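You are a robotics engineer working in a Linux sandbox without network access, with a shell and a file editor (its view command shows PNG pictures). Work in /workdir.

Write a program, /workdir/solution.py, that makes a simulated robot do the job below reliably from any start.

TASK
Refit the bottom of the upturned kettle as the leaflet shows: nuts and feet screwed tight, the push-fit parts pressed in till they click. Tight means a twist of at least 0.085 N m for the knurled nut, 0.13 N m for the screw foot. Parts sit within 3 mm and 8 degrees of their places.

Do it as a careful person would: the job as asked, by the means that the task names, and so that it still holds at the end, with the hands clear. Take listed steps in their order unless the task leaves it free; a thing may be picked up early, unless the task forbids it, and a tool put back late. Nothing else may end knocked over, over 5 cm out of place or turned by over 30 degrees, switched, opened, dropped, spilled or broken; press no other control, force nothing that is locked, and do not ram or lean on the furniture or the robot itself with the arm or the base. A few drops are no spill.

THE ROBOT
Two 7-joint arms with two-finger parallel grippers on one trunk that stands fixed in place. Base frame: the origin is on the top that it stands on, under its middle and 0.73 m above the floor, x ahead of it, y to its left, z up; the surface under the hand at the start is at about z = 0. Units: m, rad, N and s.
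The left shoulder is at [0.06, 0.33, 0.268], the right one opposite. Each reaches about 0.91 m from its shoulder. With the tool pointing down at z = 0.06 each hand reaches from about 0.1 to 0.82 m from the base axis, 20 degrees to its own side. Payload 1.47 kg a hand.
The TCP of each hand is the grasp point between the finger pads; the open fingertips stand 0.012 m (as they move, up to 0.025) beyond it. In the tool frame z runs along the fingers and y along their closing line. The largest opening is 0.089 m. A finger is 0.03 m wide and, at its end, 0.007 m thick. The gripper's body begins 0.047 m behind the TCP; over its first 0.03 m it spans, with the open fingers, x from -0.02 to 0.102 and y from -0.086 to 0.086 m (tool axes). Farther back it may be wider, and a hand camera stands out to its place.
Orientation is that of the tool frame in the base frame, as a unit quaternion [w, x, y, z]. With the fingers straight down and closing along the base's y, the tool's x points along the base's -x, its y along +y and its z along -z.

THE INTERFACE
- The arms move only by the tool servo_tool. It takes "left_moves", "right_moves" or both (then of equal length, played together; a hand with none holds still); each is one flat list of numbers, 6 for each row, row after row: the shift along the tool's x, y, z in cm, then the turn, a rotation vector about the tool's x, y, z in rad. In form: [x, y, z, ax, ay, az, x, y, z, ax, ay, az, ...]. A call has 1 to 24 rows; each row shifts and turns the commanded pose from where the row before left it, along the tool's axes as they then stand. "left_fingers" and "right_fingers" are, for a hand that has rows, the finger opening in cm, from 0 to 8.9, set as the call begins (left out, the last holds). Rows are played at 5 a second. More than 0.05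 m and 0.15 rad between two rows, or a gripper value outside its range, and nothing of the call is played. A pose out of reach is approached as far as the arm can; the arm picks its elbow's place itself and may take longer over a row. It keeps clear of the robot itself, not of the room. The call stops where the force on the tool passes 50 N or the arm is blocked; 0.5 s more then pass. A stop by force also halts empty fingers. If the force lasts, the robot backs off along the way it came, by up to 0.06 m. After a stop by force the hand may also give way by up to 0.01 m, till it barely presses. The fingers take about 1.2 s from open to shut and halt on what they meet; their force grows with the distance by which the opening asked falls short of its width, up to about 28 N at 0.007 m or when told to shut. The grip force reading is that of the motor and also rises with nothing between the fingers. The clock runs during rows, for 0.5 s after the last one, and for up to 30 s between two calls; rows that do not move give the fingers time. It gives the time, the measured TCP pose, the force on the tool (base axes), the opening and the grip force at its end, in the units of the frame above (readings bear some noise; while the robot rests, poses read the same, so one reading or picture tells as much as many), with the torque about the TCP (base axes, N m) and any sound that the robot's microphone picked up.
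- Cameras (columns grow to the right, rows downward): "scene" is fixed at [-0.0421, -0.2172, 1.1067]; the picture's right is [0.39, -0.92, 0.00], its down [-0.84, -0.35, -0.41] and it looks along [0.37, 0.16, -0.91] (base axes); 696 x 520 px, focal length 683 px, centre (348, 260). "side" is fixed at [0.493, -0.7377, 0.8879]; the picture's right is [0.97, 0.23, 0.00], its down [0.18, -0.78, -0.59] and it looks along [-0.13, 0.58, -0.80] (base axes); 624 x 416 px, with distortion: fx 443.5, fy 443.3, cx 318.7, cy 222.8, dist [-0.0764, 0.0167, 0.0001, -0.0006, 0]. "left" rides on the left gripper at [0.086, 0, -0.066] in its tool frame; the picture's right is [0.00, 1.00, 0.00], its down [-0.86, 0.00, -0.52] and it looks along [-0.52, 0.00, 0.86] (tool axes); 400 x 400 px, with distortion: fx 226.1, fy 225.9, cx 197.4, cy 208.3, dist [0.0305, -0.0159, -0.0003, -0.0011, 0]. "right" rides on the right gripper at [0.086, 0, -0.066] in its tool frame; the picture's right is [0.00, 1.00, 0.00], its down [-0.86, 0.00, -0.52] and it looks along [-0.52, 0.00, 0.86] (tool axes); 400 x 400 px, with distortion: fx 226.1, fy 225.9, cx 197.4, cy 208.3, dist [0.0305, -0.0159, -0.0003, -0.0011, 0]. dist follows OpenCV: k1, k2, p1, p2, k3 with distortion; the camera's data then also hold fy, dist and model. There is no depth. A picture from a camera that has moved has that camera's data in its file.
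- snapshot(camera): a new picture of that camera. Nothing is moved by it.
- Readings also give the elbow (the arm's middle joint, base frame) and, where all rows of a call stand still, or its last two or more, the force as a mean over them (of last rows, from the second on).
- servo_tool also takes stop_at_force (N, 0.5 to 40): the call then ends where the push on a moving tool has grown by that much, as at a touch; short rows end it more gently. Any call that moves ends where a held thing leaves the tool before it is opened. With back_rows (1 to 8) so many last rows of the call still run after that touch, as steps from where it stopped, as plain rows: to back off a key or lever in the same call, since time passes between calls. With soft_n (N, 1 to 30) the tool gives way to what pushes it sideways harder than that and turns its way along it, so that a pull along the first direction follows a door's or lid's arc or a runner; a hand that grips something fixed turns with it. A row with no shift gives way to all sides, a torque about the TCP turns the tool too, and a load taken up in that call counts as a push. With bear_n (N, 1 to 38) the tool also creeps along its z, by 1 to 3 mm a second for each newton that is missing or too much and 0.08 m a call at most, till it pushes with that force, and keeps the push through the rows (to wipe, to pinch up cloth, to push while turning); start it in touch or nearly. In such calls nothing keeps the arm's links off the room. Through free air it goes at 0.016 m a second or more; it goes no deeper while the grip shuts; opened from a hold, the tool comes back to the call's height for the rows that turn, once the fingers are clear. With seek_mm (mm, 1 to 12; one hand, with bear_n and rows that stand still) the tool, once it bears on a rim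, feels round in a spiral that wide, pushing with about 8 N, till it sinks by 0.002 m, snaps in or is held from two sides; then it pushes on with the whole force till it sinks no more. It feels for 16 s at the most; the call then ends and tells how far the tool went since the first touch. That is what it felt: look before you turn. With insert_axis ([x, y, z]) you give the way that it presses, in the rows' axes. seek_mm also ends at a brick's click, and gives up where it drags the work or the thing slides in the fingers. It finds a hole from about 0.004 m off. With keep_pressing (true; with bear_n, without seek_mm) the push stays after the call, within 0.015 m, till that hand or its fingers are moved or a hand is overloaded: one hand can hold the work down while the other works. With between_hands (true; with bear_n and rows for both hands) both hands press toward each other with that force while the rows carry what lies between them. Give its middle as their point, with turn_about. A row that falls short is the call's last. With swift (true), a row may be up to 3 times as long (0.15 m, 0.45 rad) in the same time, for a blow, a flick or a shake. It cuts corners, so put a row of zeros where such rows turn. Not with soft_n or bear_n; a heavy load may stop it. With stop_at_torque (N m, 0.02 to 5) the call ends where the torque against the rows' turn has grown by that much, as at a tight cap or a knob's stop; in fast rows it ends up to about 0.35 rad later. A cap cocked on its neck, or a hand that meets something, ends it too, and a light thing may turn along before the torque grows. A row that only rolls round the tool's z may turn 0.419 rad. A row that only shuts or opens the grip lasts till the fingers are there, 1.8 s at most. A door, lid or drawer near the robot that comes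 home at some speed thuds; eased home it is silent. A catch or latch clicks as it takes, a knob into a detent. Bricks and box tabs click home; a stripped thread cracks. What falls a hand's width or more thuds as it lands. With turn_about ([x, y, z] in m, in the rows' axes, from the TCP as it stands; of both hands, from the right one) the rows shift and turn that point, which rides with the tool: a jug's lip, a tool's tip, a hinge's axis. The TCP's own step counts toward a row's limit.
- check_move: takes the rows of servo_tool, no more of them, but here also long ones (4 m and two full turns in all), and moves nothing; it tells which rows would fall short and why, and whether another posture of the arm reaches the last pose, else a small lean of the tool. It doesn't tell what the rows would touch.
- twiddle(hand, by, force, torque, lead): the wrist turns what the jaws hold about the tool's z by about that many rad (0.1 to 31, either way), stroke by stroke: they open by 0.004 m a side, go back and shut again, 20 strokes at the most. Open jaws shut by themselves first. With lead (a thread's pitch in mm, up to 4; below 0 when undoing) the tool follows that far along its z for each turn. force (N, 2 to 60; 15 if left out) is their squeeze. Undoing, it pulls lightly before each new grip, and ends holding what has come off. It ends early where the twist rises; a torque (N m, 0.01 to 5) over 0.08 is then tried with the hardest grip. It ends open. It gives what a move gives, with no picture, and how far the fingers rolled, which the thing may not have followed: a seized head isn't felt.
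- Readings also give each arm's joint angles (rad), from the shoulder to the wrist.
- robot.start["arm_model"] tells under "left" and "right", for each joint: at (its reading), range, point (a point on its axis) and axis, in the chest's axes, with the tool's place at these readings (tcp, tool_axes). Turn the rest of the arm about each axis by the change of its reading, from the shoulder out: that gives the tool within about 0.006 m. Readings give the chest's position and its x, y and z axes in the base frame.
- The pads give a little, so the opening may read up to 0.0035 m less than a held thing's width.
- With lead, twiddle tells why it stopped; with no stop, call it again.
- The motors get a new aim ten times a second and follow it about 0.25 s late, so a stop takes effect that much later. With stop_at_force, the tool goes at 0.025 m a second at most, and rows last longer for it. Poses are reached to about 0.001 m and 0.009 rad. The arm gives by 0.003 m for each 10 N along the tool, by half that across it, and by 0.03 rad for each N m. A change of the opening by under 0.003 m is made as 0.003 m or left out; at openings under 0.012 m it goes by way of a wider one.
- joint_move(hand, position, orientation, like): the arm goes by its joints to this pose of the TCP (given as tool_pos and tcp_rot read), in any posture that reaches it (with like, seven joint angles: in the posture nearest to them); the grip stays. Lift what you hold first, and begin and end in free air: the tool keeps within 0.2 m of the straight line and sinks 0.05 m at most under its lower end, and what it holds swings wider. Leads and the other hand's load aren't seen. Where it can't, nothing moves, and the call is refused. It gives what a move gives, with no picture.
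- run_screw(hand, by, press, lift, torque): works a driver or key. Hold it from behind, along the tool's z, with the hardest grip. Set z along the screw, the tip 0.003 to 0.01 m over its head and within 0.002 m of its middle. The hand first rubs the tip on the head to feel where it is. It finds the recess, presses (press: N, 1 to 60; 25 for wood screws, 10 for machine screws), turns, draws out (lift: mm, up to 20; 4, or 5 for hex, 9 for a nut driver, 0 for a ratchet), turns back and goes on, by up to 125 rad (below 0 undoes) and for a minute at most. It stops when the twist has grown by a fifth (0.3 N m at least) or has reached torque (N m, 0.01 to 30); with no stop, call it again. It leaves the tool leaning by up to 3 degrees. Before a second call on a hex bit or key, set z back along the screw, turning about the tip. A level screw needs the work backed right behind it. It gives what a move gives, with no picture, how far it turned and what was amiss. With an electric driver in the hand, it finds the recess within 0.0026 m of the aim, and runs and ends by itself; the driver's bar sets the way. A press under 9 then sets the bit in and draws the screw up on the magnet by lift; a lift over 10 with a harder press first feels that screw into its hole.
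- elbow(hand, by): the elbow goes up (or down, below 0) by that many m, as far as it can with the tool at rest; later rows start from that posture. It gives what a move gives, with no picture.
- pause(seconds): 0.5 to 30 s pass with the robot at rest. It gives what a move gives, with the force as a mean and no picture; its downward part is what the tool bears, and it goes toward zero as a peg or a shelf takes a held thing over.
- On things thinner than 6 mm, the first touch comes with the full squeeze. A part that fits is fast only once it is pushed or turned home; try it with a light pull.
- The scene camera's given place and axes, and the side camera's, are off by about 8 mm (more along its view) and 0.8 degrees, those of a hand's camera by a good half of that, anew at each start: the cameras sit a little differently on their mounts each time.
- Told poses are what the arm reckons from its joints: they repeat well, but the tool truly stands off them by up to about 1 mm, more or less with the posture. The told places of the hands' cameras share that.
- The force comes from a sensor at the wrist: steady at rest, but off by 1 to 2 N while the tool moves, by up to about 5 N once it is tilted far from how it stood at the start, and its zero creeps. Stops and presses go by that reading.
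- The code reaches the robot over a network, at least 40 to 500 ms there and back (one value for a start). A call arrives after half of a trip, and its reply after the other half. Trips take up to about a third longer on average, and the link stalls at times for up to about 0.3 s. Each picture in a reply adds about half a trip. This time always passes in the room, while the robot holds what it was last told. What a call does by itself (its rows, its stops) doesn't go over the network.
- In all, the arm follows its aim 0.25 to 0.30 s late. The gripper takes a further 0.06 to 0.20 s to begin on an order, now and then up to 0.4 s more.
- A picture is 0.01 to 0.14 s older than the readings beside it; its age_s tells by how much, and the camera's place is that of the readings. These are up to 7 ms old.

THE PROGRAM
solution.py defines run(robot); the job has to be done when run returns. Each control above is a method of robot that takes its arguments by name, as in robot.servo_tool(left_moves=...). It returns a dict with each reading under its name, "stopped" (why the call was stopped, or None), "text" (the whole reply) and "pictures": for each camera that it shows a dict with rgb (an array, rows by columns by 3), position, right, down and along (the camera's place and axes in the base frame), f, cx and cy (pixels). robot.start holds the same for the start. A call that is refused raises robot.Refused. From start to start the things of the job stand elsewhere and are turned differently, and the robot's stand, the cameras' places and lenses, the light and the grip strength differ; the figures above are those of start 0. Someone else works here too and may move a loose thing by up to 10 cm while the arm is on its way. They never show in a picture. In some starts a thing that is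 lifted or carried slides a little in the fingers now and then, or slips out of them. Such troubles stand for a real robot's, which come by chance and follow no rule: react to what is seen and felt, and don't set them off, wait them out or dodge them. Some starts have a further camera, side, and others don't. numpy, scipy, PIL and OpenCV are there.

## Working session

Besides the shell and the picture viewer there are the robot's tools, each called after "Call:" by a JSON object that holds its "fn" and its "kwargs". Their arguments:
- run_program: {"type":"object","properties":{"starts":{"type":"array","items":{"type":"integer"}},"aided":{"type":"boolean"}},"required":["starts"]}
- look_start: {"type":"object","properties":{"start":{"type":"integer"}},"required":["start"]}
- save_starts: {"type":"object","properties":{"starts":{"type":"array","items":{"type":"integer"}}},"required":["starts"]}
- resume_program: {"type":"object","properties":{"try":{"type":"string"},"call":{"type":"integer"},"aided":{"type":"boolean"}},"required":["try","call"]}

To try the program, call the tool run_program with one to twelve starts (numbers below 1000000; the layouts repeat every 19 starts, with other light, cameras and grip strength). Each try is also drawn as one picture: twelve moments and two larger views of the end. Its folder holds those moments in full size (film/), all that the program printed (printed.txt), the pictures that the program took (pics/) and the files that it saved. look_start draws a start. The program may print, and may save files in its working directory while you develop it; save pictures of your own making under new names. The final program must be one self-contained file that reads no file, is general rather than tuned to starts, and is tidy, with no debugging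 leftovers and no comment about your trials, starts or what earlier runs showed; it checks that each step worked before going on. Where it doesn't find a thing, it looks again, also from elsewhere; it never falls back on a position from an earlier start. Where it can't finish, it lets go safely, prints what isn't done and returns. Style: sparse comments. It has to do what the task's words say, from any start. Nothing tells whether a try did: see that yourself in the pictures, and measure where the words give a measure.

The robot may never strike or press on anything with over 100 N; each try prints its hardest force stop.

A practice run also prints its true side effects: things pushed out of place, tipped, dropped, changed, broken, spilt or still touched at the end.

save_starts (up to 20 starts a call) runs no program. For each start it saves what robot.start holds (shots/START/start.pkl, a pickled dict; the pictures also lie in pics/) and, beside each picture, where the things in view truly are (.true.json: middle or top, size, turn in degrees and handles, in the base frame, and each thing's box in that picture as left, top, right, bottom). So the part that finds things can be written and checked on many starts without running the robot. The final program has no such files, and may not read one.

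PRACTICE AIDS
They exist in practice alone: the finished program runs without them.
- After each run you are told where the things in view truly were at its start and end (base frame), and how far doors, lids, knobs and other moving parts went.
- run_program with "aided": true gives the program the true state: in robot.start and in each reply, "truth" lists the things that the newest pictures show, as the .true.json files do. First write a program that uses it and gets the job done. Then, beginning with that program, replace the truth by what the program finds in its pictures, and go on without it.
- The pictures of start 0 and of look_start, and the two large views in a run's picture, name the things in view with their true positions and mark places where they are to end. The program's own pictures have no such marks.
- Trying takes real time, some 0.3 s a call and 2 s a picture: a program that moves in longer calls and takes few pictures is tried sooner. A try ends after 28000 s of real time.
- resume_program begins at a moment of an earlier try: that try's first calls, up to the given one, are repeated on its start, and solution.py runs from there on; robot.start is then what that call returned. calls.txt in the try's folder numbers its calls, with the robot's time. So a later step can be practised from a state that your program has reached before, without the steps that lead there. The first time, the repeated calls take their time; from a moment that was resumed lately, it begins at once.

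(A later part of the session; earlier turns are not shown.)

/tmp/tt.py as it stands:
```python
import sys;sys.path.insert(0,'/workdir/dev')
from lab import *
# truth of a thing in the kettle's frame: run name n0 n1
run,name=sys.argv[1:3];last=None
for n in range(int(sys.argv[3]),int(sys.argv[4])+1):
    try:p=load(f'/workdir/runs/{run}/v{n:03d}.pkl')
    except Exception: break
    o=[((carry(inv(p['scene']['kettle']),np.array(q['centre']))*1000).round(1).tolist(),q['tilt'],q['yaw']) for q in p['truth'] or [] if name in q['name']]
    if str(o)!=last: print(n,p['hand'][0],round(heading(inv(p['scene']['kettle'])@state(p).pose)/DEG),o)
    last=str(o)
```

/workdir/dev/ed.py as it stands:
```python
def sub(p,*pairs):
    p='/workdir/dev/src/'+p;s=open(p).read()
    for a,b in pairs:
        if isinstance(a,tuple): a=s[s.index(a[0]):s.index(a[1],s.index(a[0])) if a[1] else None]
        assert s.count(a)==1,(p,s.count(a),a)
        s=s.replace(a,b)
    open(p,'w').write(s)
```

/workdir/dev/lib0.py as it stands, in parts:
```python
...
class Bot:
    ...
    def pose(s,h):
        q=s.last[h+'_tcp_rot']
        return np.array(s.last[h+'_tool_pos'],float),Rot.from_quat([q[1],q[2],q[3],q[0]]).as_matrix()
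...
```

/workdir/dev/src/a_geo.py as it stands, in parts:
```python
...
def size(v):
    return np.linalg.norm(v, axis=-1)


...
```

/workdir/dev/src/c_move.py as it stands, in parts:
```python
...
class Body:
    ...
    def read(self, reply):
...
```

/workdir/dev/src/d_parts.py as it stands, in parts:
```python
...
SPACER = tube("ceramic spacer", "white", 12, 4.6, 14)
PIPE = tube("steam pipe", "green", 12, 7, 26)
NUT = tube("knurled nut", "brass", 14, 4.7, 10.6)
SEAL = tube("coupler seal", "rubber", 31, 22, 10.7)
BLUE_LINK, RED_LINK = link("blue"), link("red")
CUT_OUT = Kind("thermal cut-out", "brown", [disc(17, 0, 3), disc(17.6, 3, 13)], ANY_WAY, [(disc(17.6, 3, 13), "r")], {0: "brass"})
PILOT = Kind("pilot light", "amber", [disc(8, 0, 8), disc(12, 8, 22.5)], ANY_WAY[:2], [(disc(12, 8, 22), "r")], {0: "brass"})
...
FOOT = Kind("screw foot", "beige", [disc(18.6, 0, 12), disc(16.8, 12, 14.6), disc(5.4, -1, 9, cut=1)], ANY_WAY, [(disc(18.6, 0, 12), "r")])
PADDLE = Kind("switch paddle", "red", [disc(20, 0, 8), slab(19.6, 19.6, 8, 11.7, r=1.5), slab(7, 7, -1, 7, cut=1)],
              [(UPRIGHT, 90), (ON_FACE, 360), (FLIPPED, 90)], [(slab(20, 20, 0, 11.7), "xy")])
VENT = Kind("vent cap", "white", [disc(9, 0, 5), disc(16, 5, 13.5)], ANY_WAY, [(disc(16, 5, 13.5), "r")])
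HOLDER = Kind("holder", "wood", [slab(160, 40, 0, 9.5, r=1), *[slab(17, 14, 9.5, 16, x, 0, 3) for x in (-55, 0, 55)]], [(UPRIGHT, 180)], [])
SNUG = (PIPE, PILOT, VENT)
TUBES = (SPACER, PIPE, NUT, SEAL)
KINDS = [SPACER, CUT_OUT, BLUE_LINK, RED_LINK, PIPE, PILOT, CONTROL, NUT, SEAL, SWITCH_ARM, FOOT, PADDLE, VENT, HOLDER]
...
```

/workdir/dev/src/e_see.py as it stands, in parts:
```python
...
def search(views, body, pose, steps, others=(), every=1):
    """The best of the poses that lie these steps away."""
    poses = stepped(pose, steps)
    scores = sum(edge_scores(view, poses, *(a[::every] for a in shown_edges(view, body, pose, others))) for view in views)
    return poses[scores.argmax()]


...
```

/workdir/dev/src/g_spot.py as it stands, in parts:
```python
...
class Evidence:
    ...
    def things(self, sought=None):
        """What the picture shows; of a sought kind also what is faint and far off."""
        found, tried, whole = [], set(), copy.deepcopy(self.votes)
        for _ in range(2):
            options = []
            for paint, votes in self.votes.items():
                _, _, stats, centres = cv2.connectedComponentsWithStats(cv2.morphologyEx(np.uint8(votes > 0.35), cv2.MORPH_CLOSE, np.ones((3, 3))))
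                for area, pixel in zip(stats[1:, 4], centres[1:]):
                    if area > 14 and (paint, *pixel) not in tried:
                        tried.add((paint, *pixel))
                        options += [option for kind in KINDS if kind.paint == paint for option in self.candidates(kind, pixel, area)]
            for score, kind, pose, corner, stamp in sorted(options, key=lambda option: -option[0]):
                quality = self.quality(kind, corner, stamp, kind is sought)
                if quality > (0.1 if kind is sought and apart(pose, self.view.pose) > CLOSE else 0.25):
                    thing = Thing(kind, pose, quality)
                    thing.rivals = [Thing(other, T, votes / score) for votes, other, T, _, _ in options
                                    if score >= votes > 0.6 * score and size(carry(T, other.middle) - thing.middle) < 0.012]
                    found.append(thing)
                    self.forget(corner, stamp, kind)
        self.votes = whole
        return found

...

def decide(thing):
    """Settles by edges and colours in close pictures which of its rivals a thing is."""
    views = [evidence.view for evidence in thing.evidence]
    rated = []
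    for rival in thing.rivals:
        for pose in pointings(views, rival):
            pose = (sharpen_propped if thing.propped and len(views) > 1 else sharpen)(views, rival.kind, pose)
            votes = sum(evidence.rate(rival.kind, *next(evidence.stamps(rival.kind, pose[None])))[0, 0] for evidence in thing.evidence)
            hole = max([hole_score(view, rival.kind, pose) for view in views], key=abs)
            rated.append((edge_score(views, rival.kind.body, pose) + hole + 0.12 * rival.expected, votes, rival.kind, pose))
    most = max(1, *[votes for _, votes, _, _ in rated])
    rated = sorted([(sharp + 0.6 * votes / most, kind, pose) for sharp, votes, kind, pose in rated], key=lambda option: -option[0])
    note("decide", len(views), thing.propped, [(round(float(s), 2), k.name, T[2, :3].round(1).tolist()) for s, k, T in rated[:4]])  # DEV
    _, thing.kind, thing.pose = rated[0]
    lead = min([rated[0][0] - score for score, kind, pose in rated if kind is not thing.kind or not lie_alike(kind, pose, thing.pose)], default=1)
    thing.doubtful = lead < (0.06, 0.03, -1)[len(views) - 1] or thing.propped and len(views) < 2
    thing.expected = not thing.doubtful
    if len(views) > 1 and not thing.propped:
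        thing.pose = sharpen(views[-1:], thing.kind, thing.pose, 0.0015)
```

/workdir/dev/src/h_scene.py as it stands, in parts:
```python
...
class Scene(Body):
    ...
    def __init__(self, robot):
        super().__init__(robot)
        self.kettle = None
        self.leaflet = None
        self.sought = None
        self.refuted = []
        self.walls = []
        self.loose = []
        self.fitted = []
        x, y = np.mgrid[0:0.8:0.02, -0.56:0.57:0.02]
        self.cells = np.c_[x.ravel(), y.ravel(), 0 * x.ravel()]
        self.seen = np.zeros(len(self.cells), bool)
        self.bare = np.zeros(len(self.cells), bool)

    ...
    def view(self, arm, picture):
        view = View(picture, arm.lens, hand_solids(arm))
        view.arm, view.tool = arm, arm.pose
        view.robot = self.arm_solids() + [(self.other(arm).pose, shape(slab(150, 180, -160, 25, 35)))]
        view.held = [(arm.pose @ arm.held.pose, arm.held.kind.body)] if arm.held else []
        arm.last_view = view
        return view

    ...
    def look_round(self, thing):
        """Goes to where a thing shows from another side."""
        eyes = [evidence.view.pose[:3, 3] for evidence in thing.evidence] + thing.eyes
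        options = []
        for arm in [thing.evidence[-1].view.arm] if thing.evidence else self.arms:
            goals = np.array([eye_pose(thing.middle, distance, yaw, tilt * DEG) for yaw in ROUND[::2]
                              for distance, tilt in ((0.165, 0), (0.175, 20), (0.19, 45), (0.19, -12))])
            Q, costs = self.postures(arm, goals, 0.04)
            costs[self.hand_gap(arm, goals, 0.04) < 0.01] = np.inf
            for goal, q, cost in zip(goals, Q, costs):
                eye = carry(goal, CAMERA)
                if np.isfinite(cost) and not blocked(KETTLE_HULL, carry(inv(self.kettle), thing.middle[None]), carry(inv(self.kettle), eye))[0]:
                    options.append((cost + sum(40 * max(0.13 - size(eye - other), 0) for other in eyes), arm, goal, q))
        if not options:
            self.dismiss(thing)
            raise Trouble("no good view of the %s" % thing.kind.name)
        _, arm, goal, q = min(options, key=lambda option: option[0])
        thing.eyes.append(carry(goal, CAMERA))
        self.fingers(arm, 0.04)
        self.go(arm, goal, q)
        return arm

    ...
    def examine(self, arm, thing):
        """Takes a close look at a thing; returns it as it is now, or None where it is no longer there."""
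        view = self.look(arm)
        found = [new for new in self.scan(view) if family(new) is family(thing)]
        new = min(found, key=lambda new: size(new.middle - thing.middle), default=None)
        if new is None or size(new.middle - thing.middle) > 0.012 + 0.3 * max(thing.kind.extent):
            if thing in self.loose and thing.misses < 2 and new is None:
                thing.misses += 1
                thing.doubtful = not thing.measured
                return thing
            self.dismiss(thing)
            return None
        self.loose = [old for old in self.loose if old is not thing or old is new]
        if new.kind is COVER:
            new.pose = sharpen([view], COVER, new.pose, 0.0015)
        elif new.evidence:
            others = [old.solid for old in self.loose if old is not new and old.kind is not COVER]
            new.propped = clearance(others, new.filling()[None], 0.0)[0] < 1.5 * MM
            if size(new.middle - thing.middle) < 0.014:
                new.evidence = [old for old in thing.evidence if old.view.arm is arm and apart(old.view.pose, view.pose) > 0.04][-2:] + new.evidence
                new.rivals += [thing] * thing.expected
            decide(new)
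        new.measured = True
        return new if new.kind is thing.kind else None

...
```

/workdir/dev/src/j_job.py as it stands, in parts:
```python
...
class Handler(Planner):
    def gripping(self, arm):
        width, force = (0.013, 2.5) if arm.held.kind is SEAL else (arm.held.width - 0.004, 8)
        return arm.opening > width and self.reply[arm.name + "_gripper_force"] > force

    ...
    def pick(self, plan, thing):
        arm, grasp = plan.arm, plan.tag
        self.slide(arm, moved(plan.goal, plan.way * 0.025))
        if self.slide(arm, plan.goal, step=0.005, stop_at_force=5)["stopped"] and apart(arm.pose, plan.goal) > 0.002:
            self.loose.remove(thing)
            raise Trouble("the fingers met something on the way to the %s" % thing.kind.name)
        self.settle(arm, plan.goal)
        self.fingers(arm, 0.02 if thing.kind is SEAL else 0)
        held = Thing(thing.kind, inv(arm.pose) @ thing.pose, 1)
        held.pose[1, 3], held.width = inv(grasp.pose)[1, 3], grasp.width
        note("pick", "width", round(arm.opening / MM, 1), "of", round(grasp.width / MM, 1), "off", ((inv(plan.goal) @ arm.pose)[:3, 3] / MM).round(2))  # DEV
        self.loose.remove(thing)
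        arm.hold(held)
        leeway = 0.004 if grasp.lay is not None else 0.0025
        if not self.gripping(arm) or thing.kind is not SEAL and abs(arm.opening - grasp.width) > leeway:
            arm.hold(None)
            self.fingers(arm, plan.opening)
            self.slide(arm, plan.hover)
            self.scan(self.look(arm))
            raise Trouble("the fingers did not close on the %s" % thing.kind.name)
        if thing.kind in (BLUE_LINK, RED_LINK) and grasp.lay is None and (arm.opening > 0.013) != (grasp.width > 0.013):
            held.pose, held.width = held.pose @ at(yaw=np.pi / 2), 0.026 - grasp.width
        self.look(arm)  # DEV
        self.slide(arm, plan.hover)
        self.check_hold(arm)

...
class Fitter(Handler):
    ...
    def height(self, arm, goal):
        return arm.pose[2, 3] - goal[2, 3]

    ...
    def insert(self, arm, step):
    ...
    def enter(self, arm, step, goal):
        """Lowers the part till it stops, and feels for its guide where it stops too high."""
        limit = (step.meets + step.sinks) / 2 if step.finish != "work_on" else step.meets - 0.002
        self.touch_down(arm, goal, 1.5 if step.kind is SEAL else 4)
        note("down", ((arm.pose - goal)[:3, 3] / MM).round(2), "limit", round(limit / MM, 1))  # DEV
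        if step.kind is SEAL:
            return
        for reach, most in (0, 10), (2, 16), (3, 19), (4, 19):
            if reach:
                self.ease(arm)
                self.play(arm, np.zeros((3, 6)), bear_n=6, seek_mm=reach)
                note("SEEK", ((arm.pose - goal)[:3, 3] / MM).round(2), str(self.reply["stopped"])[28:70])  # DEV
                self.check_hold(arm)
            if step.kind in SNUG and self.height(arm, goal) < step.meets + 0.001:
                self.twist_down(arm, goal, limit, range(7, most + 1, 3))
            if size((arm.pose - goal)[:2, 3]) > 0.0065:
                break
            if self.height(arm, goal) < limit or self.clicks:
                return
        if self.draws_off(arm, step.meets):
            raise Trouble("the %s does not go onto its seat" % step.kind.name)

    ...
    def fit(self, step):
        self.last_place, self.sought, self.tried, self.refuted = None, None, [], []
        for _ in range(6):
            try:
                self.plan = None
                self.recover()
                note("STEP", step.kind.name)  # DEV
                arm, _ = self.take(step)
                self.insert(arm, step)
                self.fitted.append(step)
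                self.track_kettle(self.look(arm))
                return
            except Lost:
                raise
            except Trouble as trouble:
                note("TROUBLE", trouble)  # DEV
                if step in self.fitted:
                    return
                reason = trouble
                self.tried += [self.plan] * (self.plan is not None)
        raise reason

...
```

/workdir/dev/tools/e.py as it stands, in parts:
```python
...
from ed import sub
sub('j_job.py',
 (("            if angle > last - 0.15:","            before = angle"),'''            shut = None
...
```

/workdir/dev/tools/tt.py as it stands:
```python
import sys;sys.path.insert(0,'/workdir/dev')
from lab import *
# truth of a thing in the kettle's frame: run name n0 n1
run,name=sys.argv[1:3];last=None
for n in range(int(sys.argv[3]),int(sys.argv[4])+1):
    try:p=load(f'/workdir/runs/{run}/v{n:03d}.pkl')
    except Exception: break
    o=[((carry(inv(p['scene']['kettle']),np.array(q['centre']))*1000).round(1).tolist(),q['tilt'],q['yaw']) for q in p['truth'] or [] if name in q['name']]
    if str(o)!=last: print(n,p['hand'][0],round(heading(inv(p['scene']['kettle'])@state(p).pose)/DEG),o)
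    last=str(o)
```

```bash
cd /workdir && python3 - <<'E'
import sys
sys.path.insert(0,'dev')
from ed import sub
sub('g_spot.py',
 ('''def decide(thing):
    """Settles by edges and colours in close pictures which of its rivals a thing is."""
''','''def steep(eye, thing):
    return (eye - thing.middle)[2] > 0.93 * size(eye - thing.middle)


def decide(thing, upset):
    """Settles by edges and colours in close pictures which of its rivals a thing is.
    Whether a stubby part that may have been upset still stands shows only from straight above."""
'''),
 ('''    thing.expected = not thing.doubtful
''','''    thing.doubtful |= upset and len(views) < 3 and not any(steep(view.pose[:3, 3], thing) for view in views)
    thing.expected = not thing.doubtful
'''))
sub('h_scene.py',
 ('''        self.refuted = []
''','''        self.refuted = []
        self.upset = set()
'''),
 ('''            decide(new)
''','''            decide(new, thing.kind in self.upset and not thing.expected)
'''),
 ('''        options = []
        for arm in [thing.evidence[-1]''','''        options, from_above = [], thing.kind in self.upset and not any(steep(eye, thing) for eye in eyes)
        for arm in [thing.evidence[-1]'''),
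 ('((0.165, 0), (0.175, 20), (0.19, 45), (0.19, -12))','((0.165, 0), (0.175, 20), (0.185, 31), (0.19, 45), (0.19, -12))'),
 ('''                    options.append((cost + sum(40 * max(0.13 - size(eye - other), 0) for other in eyes), arm, goal, q))
''','''                    cost += sum(40 * max(0.13 - size(eye - other), 0) for other in eyes) + 9 * (from_above and not steep(eye, thing))
                    options.append((cost, arm, goal, q))
'''))
sub('j_job.py',
 ('''        leeway = 0.004 if grasp.lay is not None else 0.0025
        if not self.gripping(arm) or thing.kind is not SEAL and abs(arm.opening - grasp.width) > leeway:
''','''        under, over = (0.004, 0.004) if grasp.lay is not None else (0.0025, 0.0025) if thing.kind in LINK_KINDS else (0.002, 0.001)
        if not self.gripping(arm) or thing.kind is not SEAL and not -under < arm.opening - grasp.width < over:
'''),
 ('if thing.kind in (BLUE_LINK, RED_LINK) and grasp.lay is None','if thing.kind in LINK_KINDS and grasp.lay is None'),
 ('''            if size((arm.pose - goal)[:2, 3]) > 0.0065:
''','''            if size((arm.pose - goal)[:2, 3]) > 0.0065 or step.pitch and self.height(arm, goal) < step.sinks - 0.003:
'''),
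 ('''                reason = trouble
''','''                reason = trouble
                self.upset |= {step.kind} & STUBBY
'''))
sub('d_parts.py',('SNUG = (PIPE, PILOT, VENT)\n','LINK_KINDS = (BLUE_LINK, RED_LINK)\nSNUG = (PIPE, PILOT, VENT)\nSTUBBY = {SPACER, CUT_OUT, NUT, FOOT, PADDLE, VENT}\n'))
E
python3 - <<'E'
import glob,re
# all slips: what and where
for f in sorted(glob.glob('/workdir/runs/0[34]*/log.txt')):
    L=open(f).read().split('\n')
    for i,l in enumerate(L):
        if 'slipped' in l: print(f.split('/')[-2], l[:80])
E
grep -h "arc " runs/03[5-9]*/log.txt runs/04[01]*/log.txt | awk '{print $NF}' | sort -n | head -8 | tr '\n' ' '
```

```text
033_start1   337.3  185 TROUBLE the blue link slipped out
034_start8   625.6  411 TROUBLE the pilot light slipped out
035_start2  1252.8  888 TROUBLE the switch arm slipped out
035_start4   634.3  441 TROUBLE the pilot light slipped out
035_start9  1372.8  948 TROUBLE the bottom cover slipped out
039_start69  1201.1  782 TROUBLE the coupler seal slipped out
040_start76  1222.1  851 TROUBLE the coupler seal slipped out
040_start78   294.5  173 TROUBLE the blue link slipped out
040_start79   630.1  367 TROUBLE the red link slipped out
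040_start80  2445.4 1383 TROUBLE the screw foot slipped out
040_start83  1741.1 1064 TROUBLE the bottom cover slipped out
040_start84   641.5  389 TROUBLE the pilot light slipped out
040_start84  2214.8 1356 TROUBLE the switch paddle slipped out
040_start84  2249.6 1377 TROUBLE the switch paddle slipped out
040_start89   369.9  238 TROUBLE the red link slipped out
040_start89   420.0  264 TROUBLE the red link slipped out
040_start89  1446.2 1001 TROUBLE the bottom cover slipped out
041_start104   256.8  135 tip trouble the switch paddle slipped out
041_start104  1772.0 1168 TROUBLE the bottom cover slipped out
041_start107   441.6  221 tip trouble the vent cap slipped out
041_start107  2446.3 1399 TROUBLE the screw foot slipped out
041_start109  3225.6 1950 TROUBLE the kettle control slipped out
041_start110  1529.2  915 TROUBLE the knurled nut slipped out
-0.2 0.1 0.5 2.01 2.4 2.4 2.8 2.8 
```

```bash
cd /workdir && python3 - <<'E'
import glob,re
for f in sorted(glob.glob('/workdir/runs/0[34]*/log.txt')):
    L=open(f).read().split('\n')
    for i,l in enumerate(L):
        if ' arc ' in l and float(l.split()[-1])<2.5:
            j=i+1
            while ' stroke ' in L[j]: j+=1
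            st=[x for x in L[:i] if 'STEP' in x][-1]
            print(f.split('/')[-2], st[13:], '|', l[:60], '|', L[j-1][13:60], '|', L[j][13:70])
E
```

```text
040_start80 STEP screw foot |  2431.8 1376 arc -170 155 height -0.2 | stroke False 0.43 twist 0.04 w 20.9 [ 1.8 -2.5  | STOPPED stopped in row 1 (left hand): the held thing left
040_start85 STEP screw foot |  1511.0 1036 arc -120 205 height 0.1 | stroke True 6.08 twist 0.24 w 17.7 [0.5 0.  0.2 | [v118 right real 1971 cpu 192]
040_start92 STEP knurled nut |   680.9  465 arc -50 20 height 2.01 | stroke True 6.17 twist 0.245 w 13.3 [ 0.5 -0.1  | [v075 right real 1109 cpu 110]
041_start107 STEP knurled nut |  1330.7  757 arc -10 65 height 2.4 | stroke True 6.14 twist 0.18 w 13.2 [-0.1  0.2   | [v128 right real 1465 cpu 163]
041_start107 STEP knurled nut |  1621.6  921 arc -50 20 height 2.4 | stroke True 6.21 twist 0.23 w 13.2 [-1.3  0.2   | [v137 right real 1801 cpu 174]
041_start107 STEP screw foot |  2428.2 1391 arc -130 190 height 0.5 | stroke False 0.53 twist 0.03 w 17.6 [-2.2 -3.5  | HEARD thud, thud
```

```bash
cd /workdir && cat > /tmp/slips.py <<'E'
import glob,re,sys
for f in sorted(glob.glob('/workdir/runs/%s/log.txt'%sys.argv[1])):
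    L=open(f).read().split('\n')
    C=open(f.replace('log.txt','calls_dev.txt')).read().split('\n')
    for i,l in enumerate(L):
        if 'slipped' in l:
            n=int(l.split()[1])
            k=[j for j,c in enumerate(C) if c and int(c.split()[1])<=n][-1]
            ket=[x for x in L[:i] if ' kettle [' in x or 'LENS' in x][-1]
            pk=[x for x in L[:i] if ' plan ' in x][-1]
            nx=[x for x in L[i:] if ' plan ' in x][:1]
            g=lambda x:re.search(r'(\[[^\]]*\] \[[^\]]*\])$',x).group(1)
            print(f.split('/')[-2], l[22:-12], '| from',re.sub(' +',' ',g(pk)),'| to',nx and re.sub(' +',' ',g(nx[0])),'| ket',re.search(r'\[[^\]]*\]',ket).group(0))
            print('      ',' ; '.join(re.sub(' +',' ',c[13:c.index(' g ')]) for c in C[k-2:k+1]))
E
python3 /tmp/slips.py '0[34]*'; cp /tmp/slips.py dev/tools/
```

```text
033_start1 he blue link | from [379.7 338.5 6. ] [0. 1. 0.] | to [399.7 319.1 11.5] [ 0. 0. -1.] | ket [454.83 -69.85]
       servo l p [393.6 330.2 31.6] w 14.1 ; pause l p [393.5 330.2 31.6] w 14.1 ; servo l p [393.4 330.5 81.2] w 0.0
034_start8 he pilot light | from [617.6 127.4 6. ] [0. 1. 0.] | to [463.9 280.5 11.2] [0. 0. 1.] | ket [343.34 -16.07]
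       pause l p [617.6 127.1 28.3] w 24.1 ; servo l p [617.1 127.9 78.2] w 24.1 ; joint l p [566.3 78.5 92.9] w 0.0
035_start2 he switch arm | from [380. 339.8 5. ] [0. 1. 0.] | to [417.9 260.3 5. ] [ 0. -1. 0.] | ket [405.93 -18.8 ]
       pause l p [387.6 329. 23.6] w 72.1 ; servo l p [387.9 329. 74.6] w 72.1 ; joint l p [454.1 270.4 128.1] w 40.0
035_start4 he pilot light | from [286.5 321.7 6. ] [0. 1. 0.] | to [ 572. -133.1 6. ] [0. 1. 0.] | ket [405.37 -18.93]
       pause r p [283.7 322.9 29.7] w 11.5 ; servo r p [282.1 322.5 78.7] w 11.5 ; joint r p [516.3 -48.8 359.4] w 0.0
035_start9 he bottom cover | from [ 491. -340.5 22. ] [0. 0. 1.] | to [ 509.9 -284.2 22. ] [0. 0. 1.] | ket [403.91 -18.59]
       pause r p [ 491.2 -340.3 61.5] w 34.7 ; servo r p [ 490. -340.2 111. ] w 34.7 ; joint r p [ 511.1 -287.6 166.4] w 0.0
039_start69 he coupler seal | from [ 520.3 -339.9 5.4] [0. 0. 1.] | to [268.9 69.1 15.5] [0. 1. 0.] | ket [455.98 -68.63]
       pause r p [455.9 -68.7 247.2] w 24.8 ; joint r p [452.4 -84.2 319.1] w 24.1 ; joint r p [ 500.6 -400.4 77.3] w 19.9
040_start76 he coupler seal | from [ 179.9 -407.5 5.3] [0. 0. 1.] | to [ 178.9 -406.8 5.3] [0. 0. 1.] | ket [ 406.07 -118.16]
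       servo r p [ 182.9 -409. 30.9] w 20.5 ; pause r p [ 182.9 -409. 31.2] w 20.8 ; servo r p [ 183.1 -408.8 72.8] w 20.5
040_start78 he blue link | from [275.1 67.5 6. ] [0. 1. 0.] | to [248.5 -26.3 11.5] [0. 0. 1.] | ket [405.35 -20.53]
       servo r p [283.8 80.5 81.4] w 13.9 ; joint r p [284.3 79.3 120.6] w 13.9 ; joint r p [240.7 44.9 78.7] w 0.0
040_start79 he red link | from [462.5 271.1 6. ] [0. 1. 0.] | to [619.6 -27.9 6. ] [0. 1. 0.] | ket [452.48 -69.79]
       pause l p [473.6 259.7 31.4] w 14.0 ; servo l p [474.1 259.6 82.2] w 14.0 ; joint l p [536.5 187.6 309.9] w 0.0
040_start80 he screw foot | from [436.7 257.8 7.3] [0. 0. 1.] | to [] | ket [403.22 -18.58]
       servo l p [351.1 -44.9 221.4] w 24.8 ; servo l p [351.4 -45.1 223.4] w 0.0 ; servo l p [351.7 -44.9 223.4] w 0.0
040_start83 he bottom cover | from [ 473.3 -343. 22. ] [0. 0. 1.] | to [ 472.8 -382.1 22. ] [0. 0. 1.] | ket [ 404.76 -119.38]
       pause r p [ 473.5 -342.6 60.3] w 34.8 ; servo r p [ 473.1 -343.6 111.5] w 34.8 ; joint r p [ 440.7 -369.2 259.2] w 0.0
040_start84 he pilot light | from [617.6 126.9 6. ] [0. 1. 0.] | to [638.7 248. 6. ] [0. 1. 0.] | ket [343.45 -16.8 ]
       pause l p [620.3 124.1 29.5] w 11.5 ; servo l p [620.5 123.9 80.2] w 11.5 ; joint l p [556.7 321.1 116.7] w 0.0
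040_start84 he switch paddle | from [506.1 226.8 5.8] [0. 0. 1.] | to [427.8 135.6 5.8] [0. 0. 1.] | ket [343.11 -18.55]
       pause l p [505.9 226.9 27.6] w 19.9 ; servo l p [505.9 227.8 78.3] w 19.9 ; joint l p [469.9 78.1 230.2] w 0.0
040_start84 he switch paddle | from [427.6 134.9 5.8] [ 0. 0. -1.] | to [382.6 97.7 10. ] [0. 1. 0.] | ket [343.11 -18.55]
       servo l p [444.2 142.4 79.7] w 19.9 ; joint l p [430.9 110.7 147.6] w 19.6 ; joint l p [431.1 110.9 147.1] w 0.0
040_start89 he red link | from [442.1 172.1 6. ] [0. 1. 0.] | to [429. 164.1 11.5] [ 0. 0. -1.] | ket [454.67 -70.55]
       pause r p [426.3 165.9 32. ] w 14.1 ; servo r p [427.5 165.3 80.8] w 14.1 ; joint r p [436.8 162. 93.5] w 0.0
040_start89 he red link | from [430.1 162.5 11.5] [ 0. 0. -1.] | to [456. 197.1 6. ] [0. 1. 0.] | ket [454.67 -70.55]
       pause r p [420.5 178.4 31.3] w 12.0 ; servo r p [419.7 177.3 80.6] w 12.0 ; joint r p [420.5 164.6 118.9] w 0.0
040_start89 he bottom cover | from [ 538.5 -401.5 22. ] [0. 0. 1.] | to [] | ket [454.94 -68.75]
       pause r p [ 538.5 -401.1 62. ] w 35.9 ; servo r p [ 538. -400.9 111.1] w 35.9 ; joint r p [ 504. -237. 289.2] w 6.1
041_start104 le the switch paddle | from [ 171.4 -104.5 5.8] [0. 0. 1.] | to [166.7 55.2 6.8] [0. 0. 1.] | ket [-1.96 -3.21 -5.11]
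       servo l p [ 178.1 -113.7 31.8] w 20.1 ; pause l p [ 178.1 -113.7 31.8] w 20.1 ; servo l p [ 178.6 -112.6 80.8] w 20.1
041_start104 he bottom cover | from [ 491.1 -341.9 22. ] [0. 0. 1.] | to [ 439.8 -293.2 22. ] [0. 0. 1.] | ket [405.94 -18.5 ]
       pause r p [ 490.6 -341.9 61.3] w 34.7 ; servo r p [ 491.5 -342.2 111.4] w 34.7 ; joint r p [ 466.8 -297.4 238.6] w 0.0
041_start107 le the vent cap | from [ 488.4 -258.1 6.8] [0. 0. 1.] | to [ 334.5 -196.1 7. ] [0. 0. 1.] | ket [ 3.05 -1.68 -0.17]
       servo r p [ 501.7 -258.7 30.2] w 15.6 ; pause r p [ 501.7 -258.7 30.2] w 15.6 ; servo r p [ 502.1 -257.5 81.7] w 0.0
041_start107 he screw foot | from [ 356.6 -359.9 7.3] [0. 0. 1.] | to [ 221. -208.5 7.3] [0. 0. 1.] | ket [456.17 -67.98]
       servo r p [508.1 -96.7 221.4] w 24.8 ; servo r p [508.1 -96.6 222.4] w 24.8 ; servo r p [508.9 -96.4 223.1] w 0.0
041_start109 he kettle control | from [ 500.3 -339.7 14.6] [0. 0. 1.] | to [ 542.3 -331.3 14.6] [0. 0. 1.] | ket [404.96 -68.76]
       servo r p [ 500.5 -339.4 40.3] w 21.5 ; pause r p [ 500.4 -339.4 40.3] w 21.5 ; servo r p [ 499.8 -339.6 91.3] w 21.8
041_start110 he knurled nut | from [288.2 217.9 7. ] [0. 1. 0.] | to [ 425.6 -510.7 5.3] [0. 0. 1.] | ket [455.09 -70.07]
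       pause l p [285.7 203.3 29.8] w 12.9 ; servo l p [285.9 203.3 78.7] w 12.9 ; joint l p [278.5 79. 120.6] w 0.0
```

```bash
cd /workdir && cat /tmp/m1.py | head -30; grep -n "v11[0-9]\|v12[0-9]" runs/040_start89/log.txt | head -30; python3 /tmp/tt.py 040_start89 "bottom cover" 111 120
```

```text
import sys;sys.path.insert(0,'/workdir/dev')
from lab import *
run=sys.argv[1];ns=eval(sys.argv[2])
ims=[]
for n in ns:
    p=load(f'/workdir/runs/{run}/v{n:03d}.pkl');im=np.ascontiguousarray(p['rgb'][:,:,::-1]);cv2.putText(im,str(n),(4,14),0,.5,(0,255,0),1);ims.append(im)
mont(ims,int(sys.argv[3]),int(sys.argv[4]),gamma=.8)
459: 1432.2  991 [v110 right real 1669 cpu 160]
463: 1442.4  999 [v111 right real 1677 cpu 161]
470: 1453.3 1004 [v112 right real 1689 cpu 163]
473: 1457.9 1007 [v113 right real 1693 cpu 163]
477: 1465.3 1011 [v114 right real 1701 cpu 166]
480: 1472.9 1015 [v115 right real 1707 cpu 167]
483: 1481.2 1018 [v116 right real 1712 cpu 168]
486: 1485.9 1021 [v117 right real 1717 cpu 169]
489: 1494.2 1025 [v118 right real 1722 cpu 170]
492: 1500.2 1029 [v119 right real 1727 cpu 170]
495: 1508.3 1033 [v120 right real 1734 cpu 171]
498: 1517.0 1037 [v121 right real 1741 cpu 173]
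501: 1523.0 1040 [v122 right real 1746 cpu 174]
504: 1530.6 1044 [v123 left real 1751 cpu 175]
507: 1537.2 1047 [v124 left real 1756 cpu 175]
510: 1543.0 1050 [v125 left real 1760 cpu 175]
513: 1549.5 1054 [v126 left real 1764 cpu 176]
516: 1555.5 1058 [v127 left real 1769 cpu 177]
519: 1568.0 1063 [v128 right real 1777 cpu 178]
523: 1581.4 1066 [v129 right real 1792 cpu 185]
111 r 113 [([333.0, 79.8, -132.7], 0, 53.0)]
112 r -133 []
```

```bash
cd /workdir && cat dev/src/a_geo.py dev/src/e_see.py
```

```text
"""Refits the bottom of the upturned kettle in the order of the leaflet.

Poses are 4x4 matrices in metres; shapes are written in millimetres.
"""
import copy
import itertools

import cv2
import numpy as np
from scipy import ndimage, optimize
from scipy.sparse import csgraph
from scipy.spatial.transform import Rotation

MM = 0.001
DEG = np.pi / 180
UP = np.array([0.0, 0.0, 1.0])


class Trouble(Exception):
    """Something went wrong that another try may mend."""


class Lost(Trouble):
    """Another try would not help."""


# ---------------------------------------------------------------- geometry

def frame(place=(0, 0, 0), turn=(0, 0, 0)):
    T = np.eye(4)
    T[:3, :3] = cv2.Rodrigues(np.array(turn, float))[0]
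    T[:3, 3] = place
    return T


def at(x=0.0, y=0.0, z=0.0, yaw=0.0):
    return frame((x, y, z), (0, 0, yaw))


def spin(x=0.0, y=0.0, z=0.0):
    return frame(turn=(x, y, z))


def inv(T):
    out = np.eye(4)
    out[:3, :3] = T[:3, :3].T
    out[:3, 3] = -T[:3, :3].T @ T[:3, 3]
    return out


def carry(T, points):
    return np.asarray(points) @ np.swapaxes(T[..., :3, :3], -1, -2) + (T[..., None, :3, 3] if T.ndim > 2 else T[:3, 3])


def moved(T, by):
    out = T.copy()
    out[..., :3, 3] += by
    return out


def turn_of(T):
    return Rotation.from_matrix(T[:3, :3]).as_rotvec()


def heading(T, axis=0):
    return np.arctan2(T[1, axis], T[0, axis])


def wrap(angle, period=2 * np.pi):
    return (angle + period / 2) % period - period / 2


def size(v):
    return np.linalg.norm(v, axis=-1)


def apart(A, B):
    return size(A[:3, 3] - B[:3, 3])


DOWN = spin(y=np.pi)


def disc(d, z0, z1, x=0, y=0, cut=0):
    return x, y, d / 2, d / 2, d / 2, z0, z1, cut


def slab(a, b, z0, z1, x=0, y=0, r=0.3, cut=0):
    return x, y, a / 2, b / 2, r, z0, z1, cut


def shape(*prisms):
    """A body made of upright prisms with rounded corners; a cut takes away from those before it."""
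    out = np.array(prisms, float)
    out[:, :7] *= MM
    return out


def depth(body, points):
    """Signed distance of points from a shape."""
    px, py, pz = points[..., 0], points[..., 1], points[..., 2]
    out = np.full(px.shape, 9.0)
    for x, y, hx, hy, r, z0, z1, cut in body:
        if hx == hy == r:
            side = np.hypot(px - x, py - y) - r
        else:
            a, b = np.abs(px - x) - hx + r, np.abs(py - y) - hy + r
            side = np.hypot(np.maximum(a, 0), np.maximum(b, 0)) + np.minimum(np.maximum(a, b), 0) - r
        end = np.maximum(z0 - pz, pz - z1)
        d = np.hypot(np.maximum(side, 0), np.maximum(end, 0)) + np.minimum(np.maximum(side, end), 0)
        out = np.maximum(out, -d) if cut else np.minimum(out, d)
    return out


def bounds(body):
    body = body[body[:, 7] == 0]
    return (np.r_[(body[:, :2] - body[:, 2:4]).min(0), body[:, 5].min()],
            np.r_[(body[:, :2] + body[:, 2:4]).max(0), body[:, 6].max()])


def clearance(solids, centres, radii, far=0.06):
    """Least gap between balls (poses x balls x 3) and solids [(pose, shape)], for each pose."""
    out = np.full(centres.shape[:2], far)
    radii = np.broadcast_to(radii, out.shape)
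    for pose, body in solids:
        local = carry(inv(pose), centres)
        low, high = bounds(body)
        near = np.maximum(low - local, local - high).max(-1) - radii < far
        if near.any():
            out[near] = np.minimum(out[near], depth(body[body[:, 7] == 0], local[near]) - radii[near])
    return out.min(1)


# ---------------------------------------------------------------- matching shapes to pictures

def hand_solids(arm):
    gap, tip = arm.opening / 2 / MM, fingertip(arm.opening) / MM
    prisms = []
    for s in (-1, 1):
        prisms += [slab(31, 7.5, tip - 14, tip, 0, s * (gap + 3.8)), slab(32, 15, tip - 42, tip - 11, 0, s * (gap + 7.6)),
                   slab(36, 34, -50, tip - 32, 0, s * (gap + 19)), slab(40, 50, -75, -25, 0, s * (gap + 25))]
    return [(arm.pose, shape(*prisms, slab(76, 100, -60, -47)))]


class View:
    """A picture with its camera; lens corrects the told place of the camera."""

    def __init__(self, picture, lens=np.eye(4), screens=()):
        self.told = at(*picture["position"])
        self.told[:3, :3] = Rotation.from_matrix(np.array([picture["right"], picture["down"], picture["along"]]).T).as_matrix()
        self.pose = self.told @ lens
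        self.focus = np.array([picture["f"], picture.get("fy", picture["f"])])
        self.centre = np.array([picture["cx"], picture["cy"]])
        self.dist = np.array(picture.get("dist", np.zeros(5)), float)
        self.screens = list(screens)
        self.rgb = picture["rgb"].astype(np.float32)
        self.limits = np.array(self.rgb.shape[1::-1])
        self.soft = cv2.GaussianBlur(np.sqrt(self.rgb + 12) * 20, (0, 0), 0.7)
        self.slopes = np.dstack([cv2.Sobel(self.soft, cv2.CV_32F, 1 - k, k, scale=1 / 8) for k in (0, 1)])

    def pixels(self, local):
        z = np.maximum(local[..., 2], 1e-3)
        x, y = local[..., 0] / z, local[..., 1] / z
        k1, k2, p1, p2, k3 = self.dist
        r = np.minimum(x * x + y * y, 2.0)
        g = 1 + r * (k1 + r * (k2 + r * k3))
        return np.stack([x * g + 2 * p1 * x * y + p2 * (r + 2 * x * x), y * g + p1 * (r + 2 * y * y) + 2 * p2 * x * y], -1) * self.focus + self.centre

    def project(self, points):
        return self.pixels(carry(inv(self.pose), points))

    def holds(self, pixels, border=4):
        return ((pixels > border) & (pixels < self.limits - 1 - border)).all(-1)

    def rays(self, pixels):
        K = np.array([[self.focus[0], 0, self.centre[0]], [0, self.focus[1], self.centre[1]], [0, 0, 1]])
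        flat = cv2.undistortPoints(np.array(pixels, float).reshape(-1, 1, 2), K, self.dist)[:, 0]
        rays = np.c_[flat, np.ones(len(flat))] @ self.pose[:3, :3].T
        return rays / size(rays)[:, None]

    def on_level(self, pixels, z):
        rays = self.rays(pixels)
        return self.pose[:3, 3] + rays * (z - self.pose[2, 3]) / np.minimum(rays[:, 2:], -0.05)

    def shadow(self, solids, margin=0):
        """The pixels that solids cover."""
        mask = np.zeros(self.rgb.shape[:2], np.uint8)
        for pose, body in solids:
            back = inv(self.pose) @ pose
            for prism in body[body[:, 7] == 0]:
                rim = outline(prism, min(max(prism[2:4]) / 4, 0.02))[0]
                heights = np.linspace(*prism[5:7], 2 + int((prism[6] - prism[5]) / 0.02))
                local = carry(back, np.vstack([np.c_[rim, np.full(len(rim), z)] for z in heights]))
                local = local[local[:, 2] > 0.3 * size(local)]
                if len(local) > 2:
                    cv2.fillConvexPoly(mask, cv2.convexHull(np.int32(16 * self.pixels(local))), 1, shift=4)
        return cv2.dilate(mask, np.ones((2 * margin + 1,) * 2, np.uint8)) > 0

    def sees(self, points, solids=()):
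        eye = self.pose[:3, 3]
        seen = self.holds(self.project(points))
        for pose, body in [*self.screens, *solids]:
            back = inv(pose)
            seen[seen] = ~blocked(body, carry(back, points[seen]), carry(back, eye))
        return seen


def blocked(body, points, eye):
    """Whether a shape stands between points and the eye."""
    way = eye - points
    way /= size(way)[:, None]
    low, high = bounds(body)
    with np.errstate(divide="ignore", invalid="ignore"):
        a, b = (low - points) / way, (high - points) / way
    t, end = np.maximum(np.minimum(a, b).max(1), 0.7 * MM), np.maximum(a, b).min(1)
    hit = np.zeros(len(points), bool)
    for _ in range(40):
        live = np.flatnonzero((t < end) & ~hit)
        if not len(live):
            break
        d = depth(body, points[live] + way[live] * t[live, None])
        hit[live] = d < -0.05 * MM
        t[live] += np.maximum(d, 0.7 * MM)
    return hit


def sample(image, pixels, how=cv2.INTER_LINEAR):
    flat = pixels.reshape(-1, 2).astype(np.float32)
    count = len(flat)
    grid = np.resize(flat, (count // 1000 + 1, min(count + 1, 1000), 2)) if count else np.zeros((1, 1, 2), np.float32)
    out = cv2.remap(image, grid, None, how, borderMode=cv2.BORDER_REPLICATE)
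    return out.reshape((-1,) + image.shape[2:])[:count].reshape(pixels.shape[:-1] + image.shape[2:])


def outline(prism, spacing):
    x, y, hx, hy, r = prism[:5]
    points, normals = [], []
    for i, corner in enumerate(np.array([(1, 1), (-1, 1), (-1, -1), (1, -1)]) * (hx - r, hy - r)):
        count = max(int(round(r * np.pi / 2 / spacing)), 3 if hx == hy == r else 0)
        angle = (i + (np.arange(count) + 0.5) / max(count, 1)) * np.pi / 2
        out = np.c_[np.cos(angle), np.sin(angle)]
        side = np.round([np.cos((i + 1) * np.pi / 2), np.sin((i + 1) * np.pi / 2)])
        run = corner * (2 * np.abs(side) - 2)
        count = int(np.ceil(size(run) / spacing))
        points += [corner + out * r, corner + side * r + run * ((np.arange(count) + 0.5) / max(count, 1))[:, None]]
        normals += [out, np.tile(side, (count, 1))]
    return np.vstack(points) + (x, y), np.vstack(normals)


def edges(body, eye, spacing):
    """Points and directions of the rims and flanks of a shape that show from the eye."""
    points, along = [], []
    for prism in body:
        x, y, hx, hy, r, z0, z1, cut = prism
        step = spacing * (1 + min(hx, hy) / 0.04)
        rim, out = outline(prism, step)
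        for z in {z0, z1, *([h for h in body[body[:, 7] == 0, 5:7].ravel() if z0 < h < z1] if cut else [])}:
            points.append(np.c_[rim, np.full(len(rim), z)])
            along.append(np.c_[-out[:, 1], out[:, 0], np.zeros(len(rim))])
        corners = np.array([(x + a * (hx - r), y + b * (hy - r)) for a in (-1, 1) for b in (-1, 1)]) - eye[:2]
        if cut or size(corners).min() <= r:
            continue
        middle = np.arctan2(y - eye[1], x - eye[0])
        angle, half = wrap(np.arctan2(corners[:, 1], corners[:, 0]) - middle), np.arcsin(r / size(corners))
        heights = np.arange(z0 + step / 2, z1, step)
        for s in (-1, 1):
            j = np.argmax(s * angle + half)
            a = middle + angle[j] + s * half[j]
            flank = eye[:2] + size(corners[j]) * np.cos(half[j]) * np.array([np.cos(a), np.sin(a)])
            points.append(np.c_[np.tile(flank, (len(heights), 1)), heights])
            along.append(np.tile(UP, (len(heights), 1)))
    points, along = np.vstack(points), np.vstack(along)
    keep = np.abs(depth(body, points)) < 0.06 * MM
    keep[keep] = ~blocked(body, points[keep], eye)
    return points[keep], along[keep]


def shown_edges(view, body, pose, others=()):
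    eye = carry(inv(pose), view.pose[:3, 3])
    points, along = edges(body, eye, 2.2 * size(eye) / view.focus[0])
    seen = view.sees(carry(pose, points), others)
    return points[seen], along[seen]


def across(view, pose, points, along):
    """Pixels of edge points and the directions across the edges there."""
    pixels = view.project(carry(pose, points))
    run = view.project(carry(pose, points + along * 1e-4)) - pixels
    return pixels, run[..., ::-1] * (1, -1) / (size(run)[..., None] + 1e-9)


def edge_scores(view, poses, points, along):
    """How well the edges of a shape show in the picture, from 0 to 1, for each pose."""
    if not len(points):
        return np.zeros(len(poses))
    pixels, normals = across(view, poses, points, along)
    slopes = np.stack([sample(view.slopes[..., k:k + 3], pixels) for k in (0, 3)], -1)
    strong = size((slopes * normals[..., None, :]).sum(-1))
    wrong = size((slopes * normals[..., None, ::-1] * (1, -1)).sum(-1))
    net = np.maximum(strong - wrong, 0) * view.holds(pixels)
    return (net / (net + 8)).mean(-1)


def nearest_edges(view, pixels, normals, reach):
    steps = np.arange(-reach - 1, reach + 1.01, 0.5)
    line = pixels[:, None] + normals[:, None] * steps[:, None]
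    side = normals[:, None, ::-1] * (1, -1)
    profile = sum(sample(view.soft, line + k * side, cv2.INTER_CUBIC) for k in (-1, 0, 1)) / 3
    slope, steps = size(profile[:, 2:] - profile[:, :-2]), steps[1:-1]
    peaks = slope[:, 1:-1] * ((slope[:, 1:-1] >= slope[:, 2:]) & (slope[:, 1:-1] >= slope[:, :-2]))
    i, j = np.arange(len(pixels)), (peaks * np.exp(-1.4 * (steps[1:-1] / reach) ** 2)).argmax(1) + 1
    a, b, c = slope[i, j - 1], slope[i, j], slope[i, j + 1]
    offset = steps[j] + 0.25 * np.clip((a - c) / np.minimum(a - 2 * b + c, -1e-6), -1, 1)
    return offset, np.clip((peaks[i, j - 1] - 2.5) / 18, 0, 1)


def nudged(pose, step):
    """Shifts a pose and turns it about its own origin, both along the base's axes."""
    out = spin(*step[3:]) @ pose
    out[:3, 3] = pose[:3, 3] + step[:3]
    return out


FLAT = np.array([(1, 0, 0, 0, 0, 0), (0, 1, 0, 0, 0, 0), (0, 0, 0, 0, 0, 1)], float)


def refine(views, body, pose, freedom=FLAT, others=(), reaches=(3, 2, 1.5, 1.5), lens=None):
    """Fits a pose to the edges in pictures. Returns it, the share of edges that agree, and the lens if one is fitted too."""
    scale = np.where(size(freedom[:, :3]) > 0.5, 1e-4, 1e-4 / size(np.subtract(*bounds(body))) * 2)
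    agree = 0.0
    for count, reach in enumerate(reaches):
        if count % 2 == 0:
            shown = [shown_edges(view, body, pose, others) for view in views]
        rows, errors, weights = [], [], []
        for view, (points, along) in zip(views, shown):
            pixels, normals = across(view, pose, points, along)
            offset, weight = nearest_edges(view, pixels, normals, reach)
            tried = [inv(view.pose) @ nudged(pose, step) for step in freedom * scale[:, None]]
            if lens is not None:
                tried += [inv(view.pose @ frame(step[:3], step[3:])) @ pose for step in LENS_STEPS]
            rows.append(((view.pixels(carry(np.array(tried), points)) - pixels) * normals).sum(-1).T)
            errors.append(offset)
            weights.append(weight)
        J, error, weight = np.vstack(rows), np.concatenate(errors), np.concatenate(weights)
        if len(error) < 8:
            return pose, 0.0, lens
        step = np.zeros(J.shape[1])
        for width in (reach / 2, reach / 3, 0.5, 0.4):
            left = error - J @ step
            w = weight / (1 + (left / width) ** 2)
            step = np.linalg.solve(J.T @ (J * w[:, None]) + 2e-3 * np.eye(len(step)), J.T @ (w * error))
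        agree = np.mean((np.abs(error - J @ step) < 0.8) * np.minimum(3 * weight, 1))
        pose = nudged(pose, (step[:len(scale)] * scale) @ freedom)
        if lens is not None:
            change = step[len(scale):] @ LENS_STEPS
            lens = lens @ frame(change[:3], change[3:])
            for view in views:
                view.pose = view.told @ lens
    return pose, agree, lens


LENS_STEPS = np.diag([1e-4] * 3 + [5e-4] * 3)


def stepped(pose, steps):
    poses = np.tile(pose, (len(steps), 1, 1))
    poses[:, :3, :3] = Rotation.from_rotvec(steps[:, 3:]).as_matrix() @ pose[:3, :3]
    poses[:, :3, 3] += steps[:, :3]
    return poses


def search(views, body, pose, steps, others=(), every=1):
    """The best of the poses that lie these steps away."""
    poses = stepped(pose, steps)
    scores = sum(edge_scores(view, poses, *(a[::every] for a in shown_edges(view, body, pose, others))) for view in views)
    return poses[scores.argmax()]


def grid(freedom, *spans):
    """All steps of (extent, spacing) along each freedom."""
    ranges = [np.arange(-round(extent / step), round(extent / step) + 1) * step for extent, step in spans]
    return np.array(list(itertools.product(*ranges))) @ freedom[:len(spans)]
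```

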